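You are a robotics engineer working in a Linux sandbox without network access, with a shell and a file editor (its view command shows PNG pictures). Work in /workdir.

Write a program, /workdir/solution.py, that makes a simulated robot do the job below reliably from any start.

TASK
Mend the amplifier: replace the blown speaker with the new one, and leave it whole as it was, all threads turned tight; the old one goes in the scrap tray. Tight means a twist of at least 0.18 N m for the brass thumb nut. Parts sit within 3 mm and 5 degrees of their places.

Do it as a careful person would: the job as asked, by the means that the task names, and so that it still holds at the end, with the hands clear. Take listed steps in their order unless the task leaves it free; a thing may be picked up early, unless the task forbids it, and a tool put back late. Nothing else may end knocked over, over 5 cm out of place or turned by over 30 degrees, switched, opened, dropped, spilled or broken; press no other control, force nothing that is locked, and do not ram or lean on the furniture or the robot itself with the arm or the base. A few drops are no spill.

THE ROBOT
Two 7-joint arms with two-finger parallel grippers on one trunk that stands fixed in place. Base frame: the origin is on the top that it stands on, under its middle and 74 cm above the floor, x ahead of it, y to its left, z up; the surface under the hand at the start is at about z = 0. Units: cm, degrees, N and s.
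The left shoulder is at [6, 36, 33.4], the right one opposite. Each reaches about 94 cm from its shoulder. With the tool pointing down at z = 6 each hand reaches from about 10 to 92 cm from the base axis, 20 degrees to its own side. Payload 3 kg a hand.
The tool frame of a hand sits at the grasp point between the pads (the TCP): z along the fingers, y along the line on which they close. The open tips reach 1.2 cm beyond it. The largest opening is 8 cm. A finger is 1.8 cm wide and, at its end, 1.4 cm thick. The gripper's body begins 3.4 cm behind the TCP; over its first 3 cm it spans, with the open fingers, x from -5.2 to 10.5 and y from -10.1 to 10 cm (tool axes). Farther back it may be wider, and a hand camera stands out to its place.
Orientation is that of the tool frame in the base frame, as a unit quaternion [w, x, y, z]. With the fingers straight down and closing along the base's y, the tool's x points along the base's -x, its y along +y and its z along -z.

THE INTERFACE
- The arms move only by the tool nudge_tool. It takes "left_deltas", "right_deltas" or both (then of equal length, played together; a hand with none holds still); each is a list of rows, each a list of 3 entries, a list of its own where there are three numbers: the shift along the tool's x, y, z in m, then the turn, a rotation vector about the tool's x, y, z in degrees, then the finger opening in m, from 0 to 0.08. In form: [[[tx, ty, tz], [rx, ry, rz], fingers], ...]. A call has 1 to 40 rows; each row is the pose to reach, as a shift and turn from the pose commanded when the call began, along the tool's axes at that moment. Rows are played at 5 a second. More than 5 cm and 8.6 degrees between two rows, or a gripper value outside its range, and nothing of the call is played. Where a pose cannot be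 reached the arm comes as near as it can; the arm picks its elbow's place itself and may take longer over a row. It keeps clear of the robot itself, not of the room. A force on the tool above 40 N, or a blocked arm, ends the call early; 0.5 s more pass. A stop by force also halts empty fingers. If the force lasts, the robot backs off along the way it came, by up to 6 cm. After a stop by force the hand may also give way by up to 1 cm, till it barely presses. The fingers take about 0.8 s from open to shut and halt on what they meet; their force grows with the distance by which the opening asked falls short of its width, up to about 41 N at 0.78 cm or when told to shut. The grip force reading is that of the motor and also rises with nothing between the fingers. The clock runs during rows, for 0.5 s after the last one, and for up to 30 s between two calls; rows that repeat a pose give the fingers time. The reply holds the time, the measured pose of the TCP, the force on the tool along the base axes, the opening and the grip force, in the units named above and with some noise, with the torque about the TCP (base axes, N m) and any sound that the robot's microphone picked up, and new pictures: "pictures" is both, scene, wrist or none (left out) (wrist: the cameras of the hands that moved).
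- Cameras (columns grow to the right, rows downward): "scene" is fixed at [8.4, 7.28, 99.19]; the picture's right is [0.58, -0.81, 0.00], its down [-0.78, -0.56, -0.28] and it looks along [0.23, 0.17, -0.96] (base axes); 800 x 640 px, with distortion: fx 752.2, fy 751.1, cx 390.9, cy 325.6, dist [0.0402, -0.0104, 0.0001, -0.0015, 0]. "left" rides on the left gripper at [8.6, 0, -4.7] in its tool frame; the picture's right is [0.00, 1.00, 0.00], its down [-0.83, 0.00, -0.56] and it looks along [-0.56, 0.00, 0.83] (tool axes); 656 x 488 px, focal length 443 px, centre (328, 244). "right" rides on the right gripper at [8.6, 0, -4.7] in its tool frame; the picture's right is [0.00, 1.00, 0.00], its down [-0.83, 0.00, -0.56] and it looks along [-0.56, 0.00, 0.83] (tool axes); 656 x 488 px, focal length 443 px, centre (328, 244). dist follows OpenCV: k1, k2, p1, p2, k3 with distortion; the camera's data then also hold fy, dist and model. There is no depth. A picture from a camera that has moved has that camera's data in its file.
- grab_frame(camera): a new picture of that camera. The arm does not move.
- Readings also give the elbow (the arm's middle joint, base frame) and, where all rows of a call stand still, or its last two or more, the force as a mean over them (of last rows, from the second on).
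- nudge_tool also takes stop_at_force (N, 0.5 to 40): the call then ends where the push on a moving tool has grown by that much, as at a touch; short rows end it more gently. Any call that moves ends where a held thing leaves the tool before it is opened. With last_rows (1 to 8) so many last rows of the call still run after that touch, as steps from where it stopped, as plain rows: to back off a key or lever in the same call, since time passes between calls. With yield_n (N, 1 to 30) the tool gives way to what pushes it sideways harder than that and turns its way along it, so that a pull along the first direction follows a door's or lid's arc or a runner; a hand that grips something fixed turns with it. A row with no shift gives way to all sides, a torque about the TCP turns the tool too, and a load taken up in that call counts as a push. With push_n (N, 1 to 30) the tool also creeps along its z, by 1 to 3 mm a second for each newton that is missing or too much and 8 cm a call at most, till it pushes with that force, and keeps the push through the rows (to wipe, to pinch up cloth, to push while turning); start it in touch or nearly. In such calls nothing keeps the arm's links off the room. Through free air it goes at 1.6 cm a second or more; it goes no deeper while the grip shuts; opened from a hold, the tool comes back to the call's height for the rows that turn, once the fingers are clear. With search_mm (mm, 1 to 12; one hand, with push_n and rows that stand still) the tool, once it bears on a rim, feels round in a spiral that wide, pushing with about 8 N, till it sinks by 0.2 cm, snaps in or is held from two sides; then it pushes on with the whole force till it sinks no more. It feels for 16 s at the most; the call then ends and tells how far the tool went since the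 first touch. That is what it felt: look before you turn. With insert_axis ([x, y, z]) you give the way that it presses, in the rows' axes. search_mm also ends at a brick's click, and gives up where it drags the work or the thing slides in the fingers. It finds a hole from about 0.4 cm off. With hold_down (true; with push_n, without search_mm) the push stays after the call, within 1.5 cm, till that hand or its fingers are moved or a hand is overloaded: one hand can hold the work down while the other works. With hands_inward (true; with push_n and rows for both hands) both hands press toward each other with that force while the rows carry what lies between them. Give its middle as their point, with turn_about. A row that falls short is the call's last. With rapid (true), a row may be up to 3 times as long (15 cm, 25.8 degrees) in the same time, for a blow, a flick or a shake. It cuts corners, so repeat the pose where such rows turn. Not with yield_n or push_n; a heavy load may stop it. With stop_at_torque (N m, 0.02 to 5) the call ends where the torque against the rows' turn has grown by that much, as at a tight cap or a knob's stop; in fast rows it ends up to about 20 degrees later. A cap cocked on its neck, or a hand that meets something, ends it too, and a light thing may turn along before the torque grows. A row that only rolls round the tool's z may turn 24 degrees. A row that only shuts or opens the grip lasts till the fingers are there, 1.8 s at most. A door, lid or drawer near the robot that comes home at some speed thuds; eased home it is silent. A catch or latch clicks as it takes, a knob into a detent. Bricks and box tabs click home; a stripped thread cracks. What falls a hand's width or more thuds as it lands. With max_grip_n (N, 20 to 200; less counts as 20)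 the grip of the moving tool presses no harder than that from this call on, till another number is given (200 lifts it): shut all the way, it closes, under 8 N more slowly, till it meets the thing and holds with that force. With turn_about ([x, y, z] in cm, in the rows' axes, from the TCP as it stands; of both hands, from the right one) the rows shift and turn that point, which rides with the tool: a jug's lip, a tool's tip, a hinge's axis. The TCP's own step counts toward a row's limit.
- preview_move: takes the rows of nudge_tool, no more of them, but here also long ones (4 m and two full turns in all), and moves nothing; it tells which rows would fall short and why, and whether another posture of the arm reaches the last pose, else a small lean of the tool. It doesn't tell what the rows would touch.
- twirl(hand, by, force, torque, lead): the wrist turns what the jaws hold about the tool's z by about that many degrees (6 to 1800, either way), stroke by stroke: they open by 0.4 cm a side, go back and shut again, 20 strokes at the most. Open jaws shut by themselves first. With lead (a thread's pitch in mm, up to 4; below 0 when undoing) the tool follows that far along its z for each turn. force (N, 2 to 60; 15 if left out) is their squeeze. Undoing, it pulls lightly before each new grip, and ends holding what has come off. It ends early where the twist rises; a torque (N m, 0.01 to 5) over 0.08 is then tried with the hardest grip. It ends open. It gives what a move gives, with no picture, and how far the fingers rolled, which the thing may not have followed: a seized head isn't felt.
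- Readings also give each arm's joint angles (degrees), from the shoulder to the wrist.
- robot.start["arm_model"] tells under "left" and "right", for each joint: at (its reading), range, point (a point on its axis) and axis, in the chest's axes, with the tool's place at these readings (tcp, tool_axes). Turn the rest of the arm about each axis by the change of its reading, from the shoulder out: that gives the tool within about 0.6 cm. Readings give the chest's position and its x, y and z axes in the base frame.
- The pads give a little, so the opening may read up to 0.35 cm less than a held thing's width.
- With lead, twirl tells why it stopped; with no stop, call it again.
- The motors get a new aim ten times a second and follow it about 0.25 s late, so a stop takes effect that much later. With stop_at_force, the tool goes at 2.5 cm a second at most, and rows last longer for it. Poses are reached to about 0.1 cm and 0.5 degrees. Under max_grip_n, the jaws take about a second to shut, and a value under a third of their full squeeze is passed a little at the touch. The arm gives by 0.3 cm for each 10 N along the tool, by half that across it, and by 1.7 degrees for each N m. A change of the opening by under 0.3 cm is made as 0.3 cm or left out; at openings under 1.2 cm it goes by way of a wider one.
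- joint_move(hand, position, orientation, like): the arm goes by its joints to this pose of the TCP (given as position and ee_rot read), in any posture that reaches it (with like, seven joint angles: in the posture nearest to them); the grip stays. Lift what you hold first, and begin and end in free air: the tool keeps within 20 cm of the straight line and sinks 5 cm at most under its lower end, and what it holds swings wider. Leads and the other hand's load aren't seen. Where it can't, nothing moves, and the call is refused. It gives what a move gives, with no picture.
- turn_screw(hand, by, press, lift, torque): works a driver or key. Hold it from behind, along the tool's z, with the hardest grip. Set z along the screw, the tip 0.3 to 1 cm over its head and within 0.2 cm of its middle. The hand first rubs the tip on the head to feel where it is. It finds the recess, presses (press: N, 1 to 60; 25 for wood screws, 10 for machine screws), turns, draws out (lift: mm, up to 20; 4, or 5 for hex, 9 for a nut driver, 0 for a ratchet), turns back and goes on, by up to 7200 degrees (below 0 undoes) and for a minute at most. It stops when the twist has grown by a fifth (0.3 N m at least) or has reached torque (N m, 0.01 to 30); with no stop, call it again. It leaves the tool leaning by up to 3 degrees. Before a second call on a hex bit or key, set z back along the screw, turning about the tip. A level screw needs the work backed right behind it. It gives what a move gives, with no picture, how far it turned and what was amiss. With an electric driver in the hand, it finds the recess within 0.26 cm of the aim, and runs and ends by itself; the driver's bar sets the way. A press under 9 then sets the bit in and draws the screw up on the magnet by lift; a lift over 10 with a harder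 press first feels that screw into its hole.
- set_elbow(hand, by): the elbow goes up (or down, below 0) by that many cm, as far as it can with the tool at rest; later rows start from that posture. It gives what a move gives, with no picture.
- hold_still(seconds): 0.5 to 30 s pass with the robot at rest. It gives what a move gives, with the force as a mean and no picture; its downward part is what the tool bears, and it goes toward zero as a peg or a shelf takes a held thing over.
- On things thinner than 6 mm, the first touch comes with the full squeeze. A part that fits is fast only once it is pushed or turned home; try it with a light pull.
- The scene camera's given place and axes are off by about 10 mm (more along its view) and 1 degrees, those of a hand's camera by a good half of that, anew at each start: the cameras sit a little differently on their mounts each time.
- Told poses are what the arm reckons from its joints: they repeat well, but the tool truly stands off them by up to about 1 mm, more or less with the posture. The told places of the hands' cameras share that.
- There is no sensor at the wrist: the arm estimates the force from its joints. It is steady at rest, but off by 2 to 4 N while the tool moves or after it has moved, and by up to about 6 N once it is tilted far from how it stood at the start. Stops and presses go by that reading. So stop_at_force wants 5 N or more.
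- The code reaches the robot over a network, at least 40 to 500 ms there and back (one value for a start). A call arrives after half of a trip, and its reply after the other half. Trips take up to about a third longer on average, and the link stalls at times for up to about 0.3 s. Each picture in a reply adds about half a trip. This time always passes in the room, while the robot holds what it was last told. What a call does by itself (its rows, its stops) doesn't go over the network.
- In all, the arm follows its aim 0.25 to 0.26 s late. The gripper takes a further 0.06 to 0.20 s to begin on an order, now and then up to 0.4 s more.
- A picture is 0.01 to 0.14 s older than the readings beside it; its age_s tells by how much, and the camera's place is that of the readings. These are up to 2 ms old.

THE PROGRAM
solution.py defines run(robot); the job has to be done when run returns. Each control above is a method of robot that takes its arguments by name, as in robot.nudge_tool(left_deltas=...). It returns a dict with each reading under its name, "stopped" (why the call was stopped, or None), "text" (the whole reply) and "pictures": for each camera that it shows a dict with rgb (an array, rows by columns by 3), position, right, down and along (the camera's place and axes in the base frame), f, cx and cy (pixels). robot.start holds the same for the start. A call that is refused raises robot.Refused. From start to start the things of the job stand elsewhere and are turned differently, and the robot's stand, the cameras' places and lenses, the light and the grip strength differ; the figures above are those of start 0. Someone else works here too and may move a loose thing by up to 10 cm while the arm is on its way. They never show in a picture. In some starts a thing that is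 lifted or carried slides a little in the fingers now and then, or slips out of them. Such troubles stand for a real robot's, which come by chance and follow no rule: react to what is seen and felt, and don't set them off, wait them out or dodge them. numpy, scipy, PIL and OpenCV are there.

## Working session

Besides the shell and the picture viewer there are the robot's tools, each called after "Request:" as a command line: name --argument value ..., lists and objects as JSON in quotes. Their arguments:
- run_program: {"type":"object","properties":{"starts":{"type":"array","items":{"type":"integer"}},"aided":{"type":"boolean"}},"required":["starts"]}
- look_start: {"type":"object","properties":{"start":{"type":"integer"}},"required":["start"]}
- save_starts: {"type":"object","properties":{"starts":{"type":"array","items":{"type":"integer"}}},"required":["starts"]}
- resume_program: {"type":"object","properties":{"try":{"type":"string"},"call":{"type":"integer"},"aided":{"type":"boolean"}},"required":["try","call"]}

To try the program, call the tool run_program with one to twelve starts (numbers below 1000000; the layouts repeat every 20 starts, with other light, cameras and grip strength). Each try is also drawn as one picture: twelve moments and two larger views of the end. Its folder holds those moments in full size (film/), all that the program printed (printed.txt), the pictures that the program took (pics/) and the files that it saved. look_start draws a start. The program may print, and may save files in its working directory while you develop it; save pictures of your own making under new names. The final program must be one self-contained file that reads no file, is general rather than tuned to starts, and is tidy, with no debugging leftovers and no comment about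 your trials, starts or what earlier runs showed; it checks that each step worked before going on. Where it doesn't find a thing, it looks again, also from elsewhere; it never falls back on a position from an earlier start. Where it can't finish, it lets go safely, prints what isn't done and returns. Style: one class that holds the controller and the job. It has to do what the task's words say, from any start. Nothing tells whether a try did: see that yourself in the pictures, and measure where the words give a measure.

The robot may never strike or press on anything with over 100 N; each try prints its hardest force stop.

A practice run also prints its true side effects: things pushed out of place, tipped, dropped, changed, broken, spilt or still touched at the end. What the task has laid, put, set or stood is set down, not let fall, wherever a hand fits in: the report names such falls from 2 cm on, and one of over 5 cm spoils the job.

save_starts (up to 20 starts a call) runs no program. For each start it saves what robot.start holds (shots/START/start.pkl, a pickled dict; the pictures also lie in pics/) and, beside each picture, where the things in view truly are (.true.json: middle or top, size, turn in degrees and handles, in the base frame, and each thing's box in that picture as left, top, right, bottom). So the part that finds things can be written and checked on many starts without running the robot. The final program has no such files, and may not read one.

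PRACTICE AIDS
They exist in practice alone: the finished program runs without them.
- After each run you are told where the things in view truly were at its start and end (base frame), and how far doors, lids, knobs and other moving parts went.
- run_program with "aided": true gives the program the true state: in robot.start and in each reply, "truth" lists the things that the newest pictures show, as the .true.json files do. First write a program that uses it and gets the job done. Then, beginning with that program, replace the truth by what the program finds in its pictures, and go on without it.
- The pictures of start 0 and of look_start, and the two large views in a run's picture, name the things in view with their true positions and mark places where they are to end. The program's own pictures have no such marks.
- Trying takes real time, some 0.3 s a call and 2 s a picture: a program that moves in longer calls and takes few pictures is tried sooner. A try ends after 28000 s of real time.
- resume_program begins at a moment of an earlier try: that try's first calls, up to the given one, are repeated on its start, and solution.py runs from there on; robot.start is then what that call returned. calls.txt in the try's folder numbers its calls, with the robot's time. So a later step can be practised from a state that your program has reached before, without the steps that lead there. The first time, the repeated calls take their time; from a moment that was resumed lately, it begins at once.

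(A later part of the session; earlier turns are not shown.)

```bash
cd /workdir && cat dev/log.py; python dev/log.py 019_start30 84 162 | cut -c1-260
```

```text
import sys,re
run,a,b=sys.argv[1],int(sys.argv[2]),int(sys.argv[3]); mode=sys.argv[4] if len(sys.argv)>4 else ''
n=0
for l in open(f'/workdir/runs/{run}/log.txt'):
    l=l.rstrip()
    if not l.startswith(' '): n=int(l.split()[0])
    if not a<=n<=b: continue
    if l.startswith(' '):
        if 'truth' in l and 't' not in mode: continue
        print(l[:330]); continue
    if 'c' in mode: continue
    l=re.sub(r"\|? ?(left|right) joints allow[^|]*",'',l); l=re.sub(r"\|? ?[Pp]ictures?:? [^|]*",'',l)
    l=l.replace('nudge ','').replace('{} ','').replace("'stop_at_",'').replace("{'pictures': 'wrist'}",'PIC').replace(', ',',').replace('the commanded pose is now the measured one','').replace('the force on the tool changed by as much as you asked to stop at','force')
    if 'j' not in mode: l=re.sub(r" j=\S+ el=\S+",'',l)
    print(l[:260])
84 t=203.0 r n=13 p=[30.12,25.79,9.73] F=[-0.9,1.8,-0.8] M=[-0.34,-0.05,0.08] gap=3.65 g=0.1
85 t=203.9 r n=1 p=[30.17,25.76,9.72] F=[-1.2,1.1,-0.7] M=[-0.23,-0.09,0.16] gap=3.65 g=0.0
86 t=208.5 r n=14 p=[30.07,25.79,9.79] F=[-1.3,1.4,1.1] M=[-0.09,-0.14,0.23] gap=2.35 g=33.9
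87 t=209.6 r n=2 p=[30.07,25.79,9.79] F=[-2.8,2.6,-4.7] M=[-0.07,-0.18,0.2] gap=2.35 g=34.1
88 t=210.8 r n=2 p=[30.15,25.68,9.99] F=[-1.8,2.1,-10.2] M=[-0.13,-0.12,0.11] gap=2.35 g=34.0
89 t=212.9 r n=7 {force': 14} p=[30.26,25.62,13.16] F=[1.3,-3.3,-16.3] M=[-0.27,-0.16,0.05] gap=2.35 g=33.5
90 t=216.5 r n=32 p=[27.64,11.8,12.76] F=[0.6,2.1,0.3] M=[-0.38,-0.07,-0.13] gap=1.34 g=0.2 stopped in row 14 (right hand): the held thing left the tool; 
   # TROUBLE LookupError('the thumb nut slipped out of the fingers')
   # STEP take_off_nut 90
91 t=220.6 r n=13 p=[25.37,7.97,26.19] F=[1.0,0.9,-2.3] M=[-0.12,-0.32,-0.02] gap=1.34 g=0.2
92 t=221.6 r n=1 PIC p=[25.37,7.97,26.19] F=[1.1,1.0,-2.2] M=[-0.14,-0.32,-0.01] gap=1.34 g=0.1
   # spot thumb nut True [32.06  7.6   1.03][  0.   -0.1 176.2] ['0.55/64']
93 t=227.8 r n=24 p=[32.09,7.58,11.79] F=[-1.6,1.5,0.0] M=[-0.36,-0.28,0.08] gap=3.65 g=0.1
94 t=229.1 r n=2 p=[32.05,7.63,9.24] F=[-0.4,-0.8,2.2] M=[-0.34,0.02,0.05] gap=3.65 g=0.4 stops so far: 1,the hardest at 40 N | stopped in row 2 (right hand): the force on the tool passed its limit at 40 N (the readings are from after the stop); 
95 t=230.1 r n=1 p=[32.06,7.63,9.24] F=[-0.4,-0.9,2.0] M=[-0.34,0.05,0.08] gap=3.65 g=0.2 stops so far: 1,the hardest at 40 N
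   # TROUBLE LookupError('the arm was stopped on its way')
   # STEP take_off_nut 95
96 t=231.1 r n=1 p=[32.03,7.6,11.79] F=[-1.1,0.7,-1.1] M=[-0.17,-0.28,0.04] gap=3.65 g=0.0 stops so far: 1,the hardest at 40 N
97 t=233.0 r n=6 p=[32.12,12.14,26.39] F=[-0.4,0.1,0.4] M=[-0.16,0.1,0.1] gap=3.65 g=0.0 stops so far: 1,the hardest at 40 N
98 t=234.0 r n=1 PIC p=[32.09,12.1,26.32] F=[-0.5,1.1,0.8] M=[-0.17,0.2,0.12] gap=3.65 g=0.0 stops so far: 1,the hardest at 40 N
   # spot thumb nut False [32.25  7.6   1.05][ -0.   -0.  176.2] ['0.25/64', '0.25/64', '0.30/64', '0.17/64']
99 t=236.1 r n=4 p=[32.11,12.03,38.31] F=[-0.1,0.8,-1.0] M=[-0.14,0.07,0.01] gap=3.65 g=0.0 stops so far: 1,the hardest at 40 N
100 t=237.1 r n=1 PIC p=[32.1,12.02,38.28] F=[-0.1,0.5,-0.7] M=[-0.09,0.08,0.0] gap=3.65 g=0.2 stops so far: 1,the hardest at 40 N
   # spot thumb nut False [31.7   7.43  1.03][ -0.    0.  176.2] ['0.39/64', '0.28/64', '0.36/64', '0.30/64']
101 t=241.1 r n=12 p=[36.53,23.69,32.32] F=[-1.4,0.3,-0.7] M=[-0.11,-0.33,0.01] gap=3.65 g=0.0 stops so far: 1,the hardest at 40 N
102 t=242.0 r n=1 PIC p=[36.53,23.67,32.33] F=[-1.5,0.1,-0.7] M=[-0.1,-0.32,0.0] gap=3.65 g=0.2 stops so far: 1,the hardest at 40 N
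   # spot thumb nut False [31.83  7.24  1.05][ -0.    0.  176.2] ['0.25/64', '0.23/64', '0.30/64', '0.16/64']
103 t=245.9 r n=12 p=[35.83,-10.63,32.28] F=[-0.1,3.5,0.8] M=[-0.46,-0.05,0.07] gap=3.65 g=0.0 stops so far: 1,the hardest at 40 N
104 t=246.9 r n=1 PIC p=[35.84,-10.64,32.24] F=[-0.4,2.7,0.6] M=[-0.34,-0.11,0.0] gap=3.65 g=0.1 stops so far: 1,the hardest at 40 N
   # spot thumb nut True [26.85 -7.17  1.01][  0.   -0.1 176.2] ['1.00/64']
105 t=253.9 r n=28 p=[26.88,-7.12,11.82] F=[-1.3,0.5,-0.1] M=[-0.23,-0.08,0.05] gap=3.65 g=0.1 stops so far: 1,the hardest at 40 N
106 t=255.3 r n=2 p=[26.89,-7.08,8.74] F=[0.1,-0.3,2.7] M=[0.0,0.1,0.15] gap=3.65 g=0.1 stops so far: 2,the hardest at 40 N | stopped in row 2 (right hand): the force on the tool passed its limit at 40 N (the readings are from after the stop); 
107 t=256.3 r n=1 p=[26.89,-7.08,8.74] F=[-0.3,-0.5,2.8] M=[0.04,0.1,0.17] gap=3.65 g=0.0 stops so far: 2,the hardest at 40 N
   # TROUBLE LookupError('the arm was stopped on its way')
   # STEP take_off_nut 107
108 t=257.4 r n=2 p=[26.94,-7.08,11.83] F=[-0.9,-0.1,-1.6] M=[-0.15,-0.03,0.03] gap=3.65 g=0.0 stops so far: 2,the hardest at 40 N
109 t=259.4 r n=6 p=[22.91,-4.94,26.39] F=[-0.2,-0.9,-1.8] M=[-0.15,-0.17,0.26] gap=3.65 g=0.1 stops so far: 2,the hardest at 40 N
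110 t=260.4 r n=1 PIC p=[22.93,-4.93,26.34] F=[-0.2,-0.9,-1.9] M=[-0.15,-0.16,0.24] gap=3.65 g=0.0 stops so far: 2,the hardest at 40 N
   # spot thumb nut True [26.85 -7.13  1.21][  0.   -0.  176.2] ['1.00/64']
111 t=265.9 r n=21 p=[26.85,-7.21,11.81] F=[0.4,1.4,-0.8] M=[-0.27,0.0,0.03] gap=3.65 g=0.0 stops so far: 2,the hardest at 40 N
112 t=267.3 r n=2 p=[26.86,-7.06,8.75] F=[0.8,2.0,0.5] M=[-0.12,0.06,0.23] gap=3.65 g=0.1 stops so far: 3,the hardest at 40 N | stopped in row 2 (right hand): the force on the tool passed its limit at 40 N (the readings are from after the stop); 
113 t=268.3 r n=1 p=[26.86,-7.07,8.75] F=[0.9,1.9,0.6] M=[-0.08,0.1,0.21] gap=3.65 g=0.1 stops so far: 3,the hardest at 40 N
   # TROUBLE LookupError('the arm was stopped on its way')
   # STEP take_off_nut 113
114 t=269.4 r n=2 p=[26.83,-7.1,11.78] F=[-1.4,1.1,-0.1] M=[-0.23,0.0,0.09] gap=3.65 g=0.1 stops so far: 3,the hardest at 40 N
115 t=271.7 r n=7 p=[31.43,-7.13,26.32] F=[0.5,0.3,0.1] M=[-0.02,-0.1,-0.06] gap=3.65 g=0.0 stops so far: 3,the hardest at 40 N
116 t=272.7 r n=1 PIC p=[31.4,-7.1,26.29] F=[0.7,0.0,0.4] M=[-0.01,-0.1,-0.1] gap=3.65 g=0.0 stops so far: 3,the hardest at 40 N
   # spot thumb nut True [26.93 -7.17  1.21][ -0.    0.  176.2] ['0.97/64']
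117 t=278.7 r n=24 p=[26.94,-7.21,11.84] F=[0.4,1.2,0.3] M=[-0.28,-0.14,0.19] gap=3.65 g=0.1 stops so far: 3,the hardest at 40 N
118 t=280.1 r n=2 p=[26.99,-7.05,8.72] F=[-2.4,-3.4,18.1] M=[0.0,-0.09,0.0] gap=3.58 g=0.0 stops so far: 3,the hardest at 40 N
119 t=281.1 r n=1 PIC p=[26.99,-7.06,8.72] F=[-1.7,-3.4,17.0] M=[0.02,-0.08,0.02] gap=3.58 g=0.0 stops so far: 3,the hardest at 40 N
   # spot thumb nut True [27.01 -7.23  1.14][ -0.1  -0.1 176.2] ['1.00/64']
120 t=282.2 r n=2 p=[27.03,-6.93,8.7] F=[0.3,0.0,3.0] M=[-0.18,0.04,-0.11] gap=3.63 g=0.0 stops so far: 4,the hardest at 40 N | stopped in row 2 (right hand): the force on the tool passed its limit at 40 N (the readings are from after the stop); 
121 t=283.4 r n=16 {force': 8} p=[27.04,-6.88,8.7] F=[-0.7,0.3,3.4] M=[-0.24,-0.09,0.04] gap=3.63 g=0.0 stops so far: 4,the hardest at 40 N | stopped in row 2 (right hand): the force on the tool changed by as much as was asked; the commanded pose now lies on t
122 t=284.9 r n=3 p=[26.94,-6.91,14.7] F=[1.3,1.1,-1.6] M=[-0.27,-0.03,-0.03] gap=3.65 g=0.0 stops so far: 4,the hardest at 40 N
   # TROUBLE LookupError('the fingers missed the thumb nut')
   # STEP take_off_nut 122
123 t=286.9 r n=6 p=[23.2,-5.04,26.35] F=[1.1,-1.0,-2.0] M=[-0.19,-0.24,0.22] gap=3.65 g=0.1 stops so far: 4,the hardest at 40 N
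124 t=287.9 r n=1 PIC p=[23.22,-5.02,26.32] F=[0.8,-1.0,-1.6] M=[-0.18,-0.26,0.22] gap=3.65 g=0.1 stops so far: 4,the hardest at 40 N
   # spot thumb nut True [26.88 -7.13  1.22][  0.   -0.  176.2] ['1.00/64']
125 t=290.2 r n=6 p=[26.86,-7.15,11.83] F=[0.0,0.3,1.3] M=[-0.07,-0.04,0.08] gap=3.65 g=0.0 stops so far: 4,the hardest at 40 N
126 t=291.6 r n=2 p=[26.99,-6.98,8.71] F=[-0.1,-0.7,10.5] M=[0.14,0.04,0.28] gap=3.65 g=0.5 stops so far: 4,the hardest at 40 N
127 t=292.5 r n=1 PIC p=[26.98,-6.98,8.71] F=[-0.1,-0.7,11.2] M=[0.11,0.05,0.26] gap=3.65 g=0.4 stops so far: 4,the hardest at 40 N
   # spot thumb nut True [26.97 -7.17  1.12][ -0.2  -0.1 176.2] ['1.00/64']
128 t=293.7 r n=2 p=[27.05,-6.9,8.78] F=[0.1,-1.0,1.5] M=[-0.02,-0.05,0.16] gap=3.65 g=0.2 stops so far: 5,the hardest at 52 N | stopped in row 2 (right hand): the force on the tool passed its limit at 52 N (the readings are from after the stop); 
129 t=294.8 r n=16 {force': 8} p=[27.09,-6.8,8.69] F=[-0.9,0.2,3.4] M=[-0.09,-0.15,0.04] gap=3.65 g=0.0 stops so far: 5,the hardest at 52 N | stopped in row 2 (right hand): the force on the tool changed by as much as was asked; the commanded pose now lies on t
130 t=295.9 r n=16 {force': 8} p=[27.1,-6.79,8.7] F=[-0.7,0.8,1.6] M=[-0.19,-0.1,0.01] gap=3.65 g=0.0 stops so far: 5,the hardest at 52 N | stopped in row 2 (right hand): the force on the tool changed by as much as was asked; the commanded pose now lies on the
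131 t=297.5 r n=3 p=[27.04,-6.87,14.67] F=[1.4,1.5,0.0] M=[-0.33,0.11,0.06] gap=3.65 g=0.1 stops so far: 5,the hardest at 52 N
   # TROUBLE LookupError('the fingers missed the thumb nut')
   # STEP take_off_nut 131
132 t=299.4 r n=6 p=[22.98,-4.9,26.32] F=[-0.5,0.0,0.5] M=[-0.12,0.0,0.3] gap=3.65 g=0.2 stops so far: 5,the hardest at 52 N
133 t=300.4 r n=1 PIC p=[23.01,-4.92,26.32] F=[-0.2,-0.4,1.0] M=[-0.06,0.08,0.3] gap=3.65 g=0.1 stops so far: 5,the hardest at 52 N
   # spot thumb nut True [26.95 -7.16  1.24][  0.   -0.  176.2] ['1.00/64']
134 t=302.9 r n=6 p=[26.97,-7.15,11.85] F=[-0.6,1.1,-0.3] M=[-0.43,-0.04,0.07] gap=3.65 g=0.0 stops so far: 5,the hardest at 52 N
135 t=304.3 r n=2 p=[26.98,-7.12,8.72] F=[-0.8,0.7,2.3] M=[-0.23,-0.26,0.19] gap=3.65 g=0.1 stops so far: 6,the hardest at 52 N | stopped in row 2 (right hand): the force on the tool passed its limit at 40 N (the readings are from after the stop); 
136 t=305.3 r n=1 p=[26.97,-7.11,8.73] F=[-0.4,1.2,-0.1] M=[-0.29,-0.16,0.2] gap=3.65 g=0.0 stops so far: 6,the hardest at 52 N
   # TROUBLE LookupError('the arm was stopped on its way')
   # STEP take_off_nut 136
137 t=306.5 r n=2 p=[26.99,-7.09,11.84] F=[0.3,1.4,0.4] M=[-0.29,-0.1,-0.06] gap=3.65 g=0.0 stops so far: 6,the hardest at 52 N
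138 t=308.5 r n=6 p=[23.11,-4.92,26.33] F=[1.2,-1.1,-2.2] M=[-0.27,-0.01,0.18] gap=3.65 g=0.1 stops so far: 6,the hardest at 52 N
139 t=309.5 r n=1 PIC p=[23.09,-4.91,26.29] F=[1.7,-1.3,-2.3] M=[-0.26,-0.04,0.17] gap=3.65 g=0.1 stops so far: 6,the hardest at 52 N
   # spot thumb nut True [26.96 -7.12  1.25][  0.   -0.  176.2] ['0.98/64']
140 t=312.0 r n=6 p=[26.99,-7.16,11.83] F=[0.3,1.4,-0.9] M=[-0.17,-0.05,0.04] gap=3.65 g=0.0 stops so far: 6,the hardest at 52 N
141 t=313.4 r n=2 p=[26.96,-7.05,8.77] F=[0.3,1.2,-1.1] M=[-0.36,0.01,-0.02] gap=3.65 g=0.1 stops so far: 7,the hardest at 52 N | stopped in row 2 (right hand): the force on the tool passed its limit at 40 N (the readings are from after the stop); 
142 t=314.4 r n=1 p=[26.96,-7.06,8.76] F=[0.5,1.0,-0.5] M=[-0.34,0.06,-0.01] gap=3.65 g=0.1 stops so far: 7,the hardest at 52 N
   # TROUBLE LookupError('the arm was stopped on its way')
   # STEP take_off_nut 142
143 t=315.5 r n=2 p=[26.93,-7.13,11.77] F=[0.1,1.8,-1.3] M=[-0.54,-0.03,-0.02] gap=3.65 g=0.0 stops so far: 7,the hardest at 52 N
144 t=317.5 r n=6 p=[23.09,-4.88,26.41] F=[-0.3,-0.8,-1.1] M=[-0.2,-0.13,0.09] gap=3.65 g=0.1 stops so far: 7,the hardest at 52 N
145 t=318.5 r n=1 PIC p=[23.11,-4.87,26.36] F=[-0.5,-0.8,-1.2] M=[-0.24,-0.15,0.07] gap=3.65 g=0.0 stops so far: 7,the hardest at 52 N
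   # spot thumb nut True [26.98 -7.15  1.23][  0.   -0.  176.2] ['1.00/64']
146 t=323.9 r n=21 p=[27.13,-7.12,11.85] F=[-1.3,2.3,0.4] M=[-0.35,-0.2,-0.15] gap=3.65 g=0.1 stops so far: 7,the hardest at 52 N
147 t=325.3 r n=2 p=[26.89,-7.16,8.71] F=[1.3,-0.5,1.2] M=[-0.12,0.06,-0.04] gap=3.65 g=0.0 stops so far: 8,the hardest at 52 N | stopped in row 2 (right hand): the force on the tool passed its limit at 40 N (the readings are from after the stop); 
148 t=326.3 r n=1 p=[26.86,-7.13,8.71] F=[0.9,0.0,1.2] M=[-0.19,0.01,-0.02] gap=3.65 g=0.1 stops so far: 8,the hardest at 52 N
   # TROUBLE LookupError('the arm was stopped on its way')
   # STEP take_off_nut 148
149 t=327.4 r n=2 p=[26.84,-7.13,11.83] F=[-0.5,1.4,-1.3] M=[-0.26,0.05,0.16] gap=3.65 g=0.0 stops so far: 8,the hardest at 52 N
150 t=329.8 r n=7 p=[31.48,-7.06,26.38] F=[-0.7,0.5,-0.2] M=[-0.16,0.07,0.02] gap=3.65 g=0.1 stops so far: 8,the hardest at 52 N
151 t=330.7 r n=1 PIC p=[31.47,-7.06,26.36] F=[-0.6,0.3,-0.1] M=[-0.16,0.05,-0.01] gap=3.65 g=0.1 stops so far: 8,the hardest at 52 N
   # spot thumb nut True [26.98 -7.17  1.2 ][ -0.    0.  176.2] ['1.00/64']
152 t=335.1 r n=16 p=[26.96,-7.22,11.8] F=[0.9,1.7,1.1] M=[-0.47,-0.12,0.01] gap=3.65 g=0.1 stops so far: 8,the hardest at 52 N
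153 t=336.3 r n=2 p=[27.04,-7.09,8.48] F=[-1.2,1.6,1.2] M=[-0.25,-0.12,0.07] gap=3.65 g=0.0 stops so far: 8,the hardest at 52 N
154 t=337.3 r n=1 PIC p=[27.04,-7.11,8.49] F=[-1.0,1.4,1.1] M=[-0.26,-0.12,0.08] gap=3.65 g=0.0 stops so far: 8,the hardest at 52 N
   # spot thumb nut True [26.97 -7.26  1.08][  0.    0.1 176.2] ['1.00/64']
155 t=338.6 r n=2 p=[26.99,-7.28,5.05] F=[-1.1,1.3,1.8] M=[-0.18,-0.03,0.07] gap=3.65 g=0.1 stops so far: 8,the hardest at 52 N
156 t=340.1 r n=7 {force': 8} p=[26.94,-7.3,4.33] F=[-2.6,0.9,2.3] M=[-0.02,-0.2,0.09] gap=3.65 g=0.1 stops so far: 8,the hardest at 52 N | stopped in row 4 (right hand): the force on the tool changed by as much as was asked; the commanded pose now lies on the
157 t=341.3 r n=5 {force': 8} p=[26.93,-7.3,4.33] F=[-2.8,0.6,2.6] M=[-0.04,-0.21,0.16] gap=3.65 g=0.1 stops so far: 8,the hardest at 52 N | stopped in row 2 (right hand): the force on the tool changed by as much as was asked; the commanded pose now lies on th
158 t=342.8 r n=3 p=[26.93,-7.33,10.26] F=[-0.3,0.5,0.2] M=[-0.27,-0.18,0.12] gap=3.65 g=0.0 stops so far: 8,the hardest at 52 N
   # TROUBLE LookupError('the fingers missed the thumb nut')
159 t=344.0 r n=1 p=[26.93,-7.31,10.28] F=[-0.3,0.3,-0.2] M=[-0.23,-0.2,0.13] gap=4.75 g=0.1 stops so far: 8,the hardest at 52 N
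160 t=346.8 r n=10 p=[26.86,-7.24,38.09] F=[0.6,-0.3,-1.3] M=[-0.13,0.05,0.12] gap=4.75 g=0.1 stops so far: 8,the hardest at 52 N
161 t=349.7 r n=11 p=[40.05,-23.08,37.77] F=[0.3,1.6,0.5] M=[-0.37,0.12,-0.14] gap=4.75 g=0.0 stops so far: 8,the hardest at 52 N
```

View /workdir/runs/019_start30/film.png

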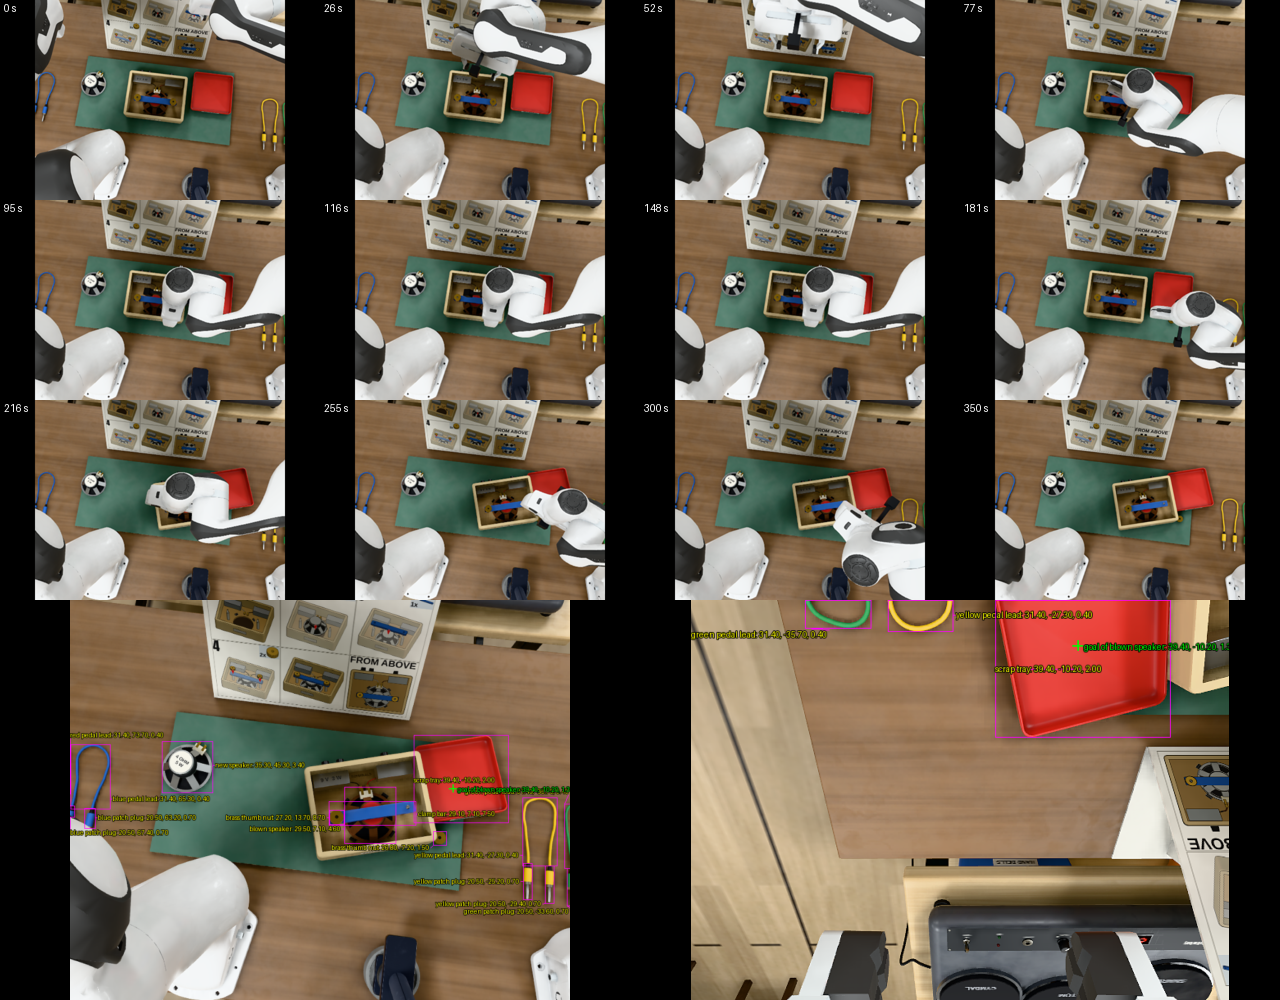

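```bash
cd /workdir && python dev/log.py 019_start38 52 98 t | cut -c1-230 | sed 's/stops so far[^|]*//' 
```

```text
52 t=135.7 r n=14 p=[30.0,12.09,9.97] F=[0.0,0.8,0.8] M=[-0.02,-0.02,0.15] gap=3.56 g=0.0
53 t=136.7 r n=1 p=[29.98,12.1,9.99] F=[-0.1,0.9,0.6] M=[-0.03,-0.05,0.13] gap=3.56 g=0.0
54 t=140.5 r n=14 p=[29.94,12.11,10.05] F=[0.9,-0.9,0.9] M=[0.07,-0.02,0.08] gap=2.48 g=38.0
55 t=141.7 r n=2 p=[29.94,12.11,10.05] F=[1.5,1.0,-5.5] M=[0.09,-0.02,0.08] gap=2.48 g=38.1
56 t=142.7 r n=1 p=[29.94,12.11,10.05] F=[0.4,-1.0,0.5] M=[0.04,0.02,0.06] gap=2.48 g=38.5
57 t=146.6 r n=14 p=[29.92,12.09,10.03] F=[-0.8,0.8,0.5] M=[0.0,-0.06,-0.04] gap=3.56 g=0.1
58 t=147.6 r n=1 p=[29.92,12.09,10.03] F=[-0.8,0.6,0.5] M=[-0.01,-0.05,-0.05] gap=3.56 g=0.1
59 t=151.4 r n=14 p=[29.95,12.06,10.15] F=[-1.0,-5.3,0.7] M=[0.19,-0.17,0.07] gap=2.48 g=37.3
60 t=152.6 r n=2 p=[29.95,12.07,10.15] F=[-0.7,-3.6,-8.0] M=[0.16,-0.13,0.09] gap=2.44 g=37.5
61 t=153.6 r n=1 p=[29.95,12.07,10.15] F=[-1.8,-6.7,-0.5] M=[0.12,-0.07,0.06] gap=2.44 g=37.0
62 t=158.3 r n=14 p=[30.0,12.13,10.08] F=[-0.3,0.5,0.7] M=[0.02,-0.09,-0.02] gap=3.56 g=0.0
63 t=159.3 r n=1 p=[29.9,12.16,10.1] F=[-0.2,0.2,0.8] M=[0.1,-0.09,0.0] gap=3.56 g=0.0
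64 t=163.3 r n=14 p=[29.91,12.11,10.28] F=[1.9,0.0,1.7] M=[0.0,0.05,-0.08] gap=2.44 g=33.1
65 t=164.5 r n=2 p=[29.9,12.11,10.5] F=[1.6,0.3,-1.2] M=[0.04,0.06,-0.06] gap=2.34 g=38.4
66 t=166.9 r n=8 {force': 14} p=[29.94,12.07,13.31] F=[-0.7,-0.4,-1.3] M=[-0.04,-0.1,-0.05] gap=2.34 g=38.0
67 t=170.6 r n=34 p=[27.98,4.6,12.71] F=[-0.3,0.6,1.4] M=[-0.02,0.02,-0.09] gap=1.52 g=0.1 stopped in row 15 (right hand): the held thing left the tool; 
   # TROUBLE LookupError('the thumb nut slipped out of the fingers')
   # STEP take_off_nut 67
68 t=172.6 r n=5 p=[24.1,6.91,26.28] F=[-1.8,-1.4,0.8] M=[0.15,-0.29,0.25] gap=1.52 g=0.1
69 t=173.6 r n=1 PIC p=[24.1,6.9,26.23] F=[-1.9,-1.3,1.0] M=[0.15,-0.28,0.24] gap=1.52 g=0.1
   # truth [('new spe', [25.6, 40.8, 3.4], 107.0, 0), ('clamp b', [29.9, 18.9, 7.6], -90.0, 0), ('brass t', [30.0, 25.7, 8.6], -90.0, 0), ('brass t', [26.6, 6.3, 2.1], 154.0, 90), ('blown s', [30.4, 18.9, 4.6], -90.0, 0), ('practi
   # spot thumb nut False [28.45  4.68  0.94][  0.   -0.  148.5] ['0.45/55', '0.12/64', '0.22/64', '0.12/64']
70 t=176.0 r n=4 p=[24.1,6.83,38.19] F=[-0.7,-2.4,0.9] M=[0.19,-0.13,0.32] gap=1.52 g=0.1
71 t=177.0 r n=1 PIC p=[24.13,6.83,38.17] F=[-1.1,-2.6,1.4] M=[0.18,-0.13,0.32] gap=1.52 g=0.1
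   # truth [('new spe', [25.6, 40.8, 3.4], 107.0, 0), ('clamp b', [29.9, 18.9, 7.6], -90.0, 0), ('brass t', [30.0, 25.7, 8.6], -90.0, 0), ('brass t', [26.6, 6.3, 2.1], 154.0, 90), ('blown s', [30.4, 18.9, 4.6], -90.0, 0), ('practi
   # spot thumb nut True [30.3  29.7   0.99][ -0.   -0.  148.5] ['0.55/64']
72 t=182.7 r n=20 p=[30.41,29.67,11.72] F=[0.1,-0.2,0.6] M=[0.0,-0.02,0.09] gap=3.63 g=0.0
73 t=184.1 r n=2 p=[30.26,29.61,8.66] F=[-0.7,0.3,0.6] M=[0.06,-0.13,0.0] gap=3.63 g=0.0 | stopped in row 2 (right hand): the force on the tool passed its limit at 40 N (the readings are from af
74 t=185.1 r n=1 p=[30.24,29.63,8.66] F=[-0.8,0.3,0.6] M=[0.07,-0.15,0.0] gap=3.63 g=0.0 
   # TROUBLE LookupError('the arm was stopped on its way')
   # STEP take_off_nut 74
75 t=186.3 r n=2 p=[30.21,29.58,11.69] F=[-0.6,-0.5,0.7] M=[0.16,-0.13,0.01] gap=3.63 g=0.1 
76 t=193.4 r n=38 p=[33.32,29.57,21.78] F=[-2.0,0.9,0.0] M=[-0.02,-0.29,0.22] gap=3.63 g=0.1 right hand out of reach,approached as far as the arm can: row 27 (row 27: the arm is stretched; short by 0.3 cm and 4.0 degrees) | stops 
77 t=194.4 r n=1 PIC p=[33.33,29.57,21.79] F=[-1.9,0.7,0.1] M=[0.0,-0.28,0.19] gap=3.63 g=0.1 
   # truth [('new spe', [25.6, 40.8, 3.4], 107.0, 0), ('clamp b', [29.9, 18.9, 7.6], -90.0, 0), ('brass t', [30.0, 25.7, 8.6], -90.0, 0), ('brass t', [26.6, 6.3, 2.1], 154.0, 90), ('blown s', [30.4, 18.9, 4.6], -90.0, 0), ('practi
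   # spot thumb nut False [30.9  29.37  0.91][ -0.   -0.  148.5] ['0.20/64', '0.25/64', '0.11/64', '0.22/64']
78 t=197.9 r n=8 p=[30.42,12.37,34.32] F=[-0.1,-0.3,0.9] M=[0.06,0.08,0.03] gap=3.63 g=0.0 
79 t=199.0 r n=1 PIC p=[30.42,12.42,34.32] F=[0.0,-0.2,0.8] M=[0.05,0.09,0.03] gap=3.63 g=0.0 
   # truth [('new spe', [25.6, 40.8, 3.4], 107.0, 0), ('clamp b', [29.9, 18.9, 7.6], -90.0, 0), ('brass t', [30.0, 25.7, 8.6], -90.0, 0), ('brass t', [26.6, 6.3, 2.1], 154.0, 90), ('blown s', [30.4, 18.9, 4.6], -90.0, 0), ('practi
   # spot thumb nut True [29.7  31.25  0.92][  0.    0.  148.5] ['0.64/64']
80 t=205.2 r n=23 p=[29.65,31.33,11.86] F=[-0.2,-0.6,1.6] M=[0.05,-0.09,0.16] gap=3.63 g=0.1 
81 t=206.7 r n=2 p=[29.88,31.25,8.64] F=[-0.4,-0.1,1.3] M=[0.07,-0.13,0.04] gap=3.63 g=0.1 | stopped in row 2 (right hand): the force on the tool passed its limit at 40 N (the readings are from 
82 t=207.7 r n=1 p=[29.88,31.25,8.64] F=[0.0,0.7,0.9] M=[0.05,-0.13,0.04] gap=3.63 g=0.2 
   # TROUBLE LookupError('the arm was stopped on its way')
   # STEP take_off_nut 82
83 t=208.9 r n=2 p=[29.84,31.24,11.74] F=[-0.9,-0.1,-0.9] M=[0.11,-0.2,0.02] gap=3.63 g=0.0 
84 t=212.6 r n=14 p=[32.95,31.32,26.4] F=[0.1,-1.5,-0.4] M=[0.1,-0.14,-0.03] gap=3.63 g=0.0 
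85 t=213.6 r n=1 PIC p=[32.9,31.3,26.43] F=[0.2,-1.6,-0.4] M=[0.17,-0.1,-0.02] gap=3.63 g=0.0 
   # truth [('new spe', [25.6, 40.8, 3.4], 107.0, 0), ('clamp b', [29.9, 18.9, 7.6], -90.0, 0), ('brass t', [29.9, 25.7, 8.6], -90.0, 0), ('brass t', [26.6, 6.3, 2.1], 154.0, 90), ('blown s', [30.4, 18.9, 4.6], -90.0, 0), ('practi
   # spot thumb nut False [29.7  31.25  0.93][  0.    0.  148.5] ['0.25/64', '0.27/64', '0.33/64', '0.00/64']
86 t=215.9 r n=4 p=[36.53,31.22,37.81] F=[-1.5,-2.5,-1.3] M=[0.31,-0.22,0.09] gap=3.63 g=0.1 
87 t=216.9 r n=1 PIC p=[36.52,31.24,37.81] F=[-1.6,-2.4,-1.0] M=[0.32,-0.22,0.1] gap=3.63 g=0.0 
   # truth [('new spe', [25.6, 40.8, 3.4], 107.0, 0), ('clamp b', [29.9, 18.9, 7.6], -90.0, 0), ('brass t', [29.9, 25.7, 8.6], -90.0, 0), ('brass t', [26.6, 6.3, 2.1], 154.0, 90), ('blown s', [30.4, 18.9, 4.6], -90.0, 0), ('practi
   # spot thumb nut False [29.7  31.25  0.93][  0.    0.  148.5] ['0.48/64', '0.31/64', '0.25/64', '0.00/64']
88 t=220.6 r n=10 p=[36.62,35.32,29.27] F=[0.0,-1.4,-0.6] M=[0.31,-0.06,0.13] gap=3.63 g=0.1 
89 t=221.6 r n=1 PIC p=[36.63,35.29,29.31] F=[0.1,-0.7,-0.8] M=[0.23,-0.04,0.13] gap=3.63 g=0.1 
   # truth [('new spe', [25.6, 40.8, 3.4], 107.0, 0), ('clamp b', [29.9, 18.9, 7.6], -90.0, 0), ('brass t', [29.9, 25.7, 8.6], -90.0, 0), ('brass t', [26.6, 6.3, 2.1], 154.0, 90), ('blown s', [30.4, 18.9, 4.6], -90.0, 0), ('practi
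   # spot thumb nut False [30.02 31.04  0.93][  0.    0.  148.5] ['0.47/64', '0.12/58', '0.30/64', '0.12/64']
90 t=226.4 r n=16 p=[33.59,17.46,32.17] F=[-1.9,1.2,-0.6] M=[0.02,-0.01,0.23] gap=3.63 g=0.0 
91 t=227.4 r n=1 PIC p=[33.51,17.47,32.14] F=[-2.1,1.3,-0.5] M=[0.03,-0.04,0.24] gap=3.63 g=0.0 
   # truth [('new spe', [25.6, 40.8, 3.4], 107.0, 0), ('clamp b', [29.9, 18.9, 7.6], -90.0, 0), ('brass t', [29.9, 25.7, 8.6], -90.0, 0), ('brass t', [26.6, 6.3, 2.1], 154.0, 90), ('blown s', [30.4, 18.9, 4.6], -90.0, 0), ('practi
   # spot thumb nut False [29.71 31.37  0.94][ -0.   -0.  148.5] ['0.36/64', '0.41/64', '0.28/64', '0.12/64']
92 t=233.0 r n=20 p=[31.7,24.27,29.28] F=[0.4,-1.2,0.0] M=[0.24,-0.08,0.15] gap=3.63 g=0.2 
93 t=234.0 r n=1 PIC p=[31.7,24.27,29.29] F=[0.3,-1.2,-0.1] M=[0.23,-0.08,0.17] gap=3.63 g=0.1 
   # truth [('new spe', [25.6, 40.8, 3.4], 107.0, 0), ('clamp b', [29.9, 18.9, 7.6], -90.0, 0), ('brass t', [29.9, 25.7, 8.6], -90.0, 0), ('brass t', [26.6, 6.3, 2.1], 154.0, 90), ('blown s', [30.4, 18.9, 4.6], -90.0, 0), ('practi
   # spot thumb nut False [29.72 31.06  0.93][ -0.   -0.  148.5] ['0.20/64', '0.22/64', '0.12/64', '0.14/64']
94 t=236.6 r n=5 p=[36.86,31.28,19.4] F=[-0.4,-0.8,1.4] M=[0.04,-0.16,0.07] gap=3.63 g=0.0 
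95 t=237.6 r n=1 PIC p=[36.84,31.27,19.39] F=[-0.1,-0.7,1.1] M=[0.03,-0.14,0.07] gap=3.63 g=0.0 
   # truth [('new spe', [25.6, 40.8, 3.4], 107.0, 0), ('clamp b', [29.9, 18.9, 7.6], -90.0, 0), ('brass t', [29.9, 25.7, 8.6], -90.0, 0), ('brass t', [26.6, 6.3, 2.1], 154.0, 90), ('blown s', [30.4, 18.9, 4.6], -90.0, 0), ('practi
   # spot thumb nut False [29.7  31.25  0.93][  0.    0.  148.5] ['0.27/64', '0.38/64', '0.27/64', '0.00/64']
   # TROUBLE RuntimeError('the thumb nut was not found')
96 t=239.6 r n=1 p=[36.84,31.27,19.39] F=[-0.3,-0.9,1.2] M=[0.04,-0.15,0.06] gap=4.72 g=0.2 
97 t=241.8 r n=7 p=[36.76,31.28,38.03] F=[-0.2,0.0,0.2] M=[0.08,-0.08,-0.02] gap=4.72 g=0.3 
98 t=247.2 r n=23 p=[40.0,-23.16,38.02] F=[1.2,0.0,-0.3] M=[0.06,0.13,0.07] gap=4.72 g=0.2 
```

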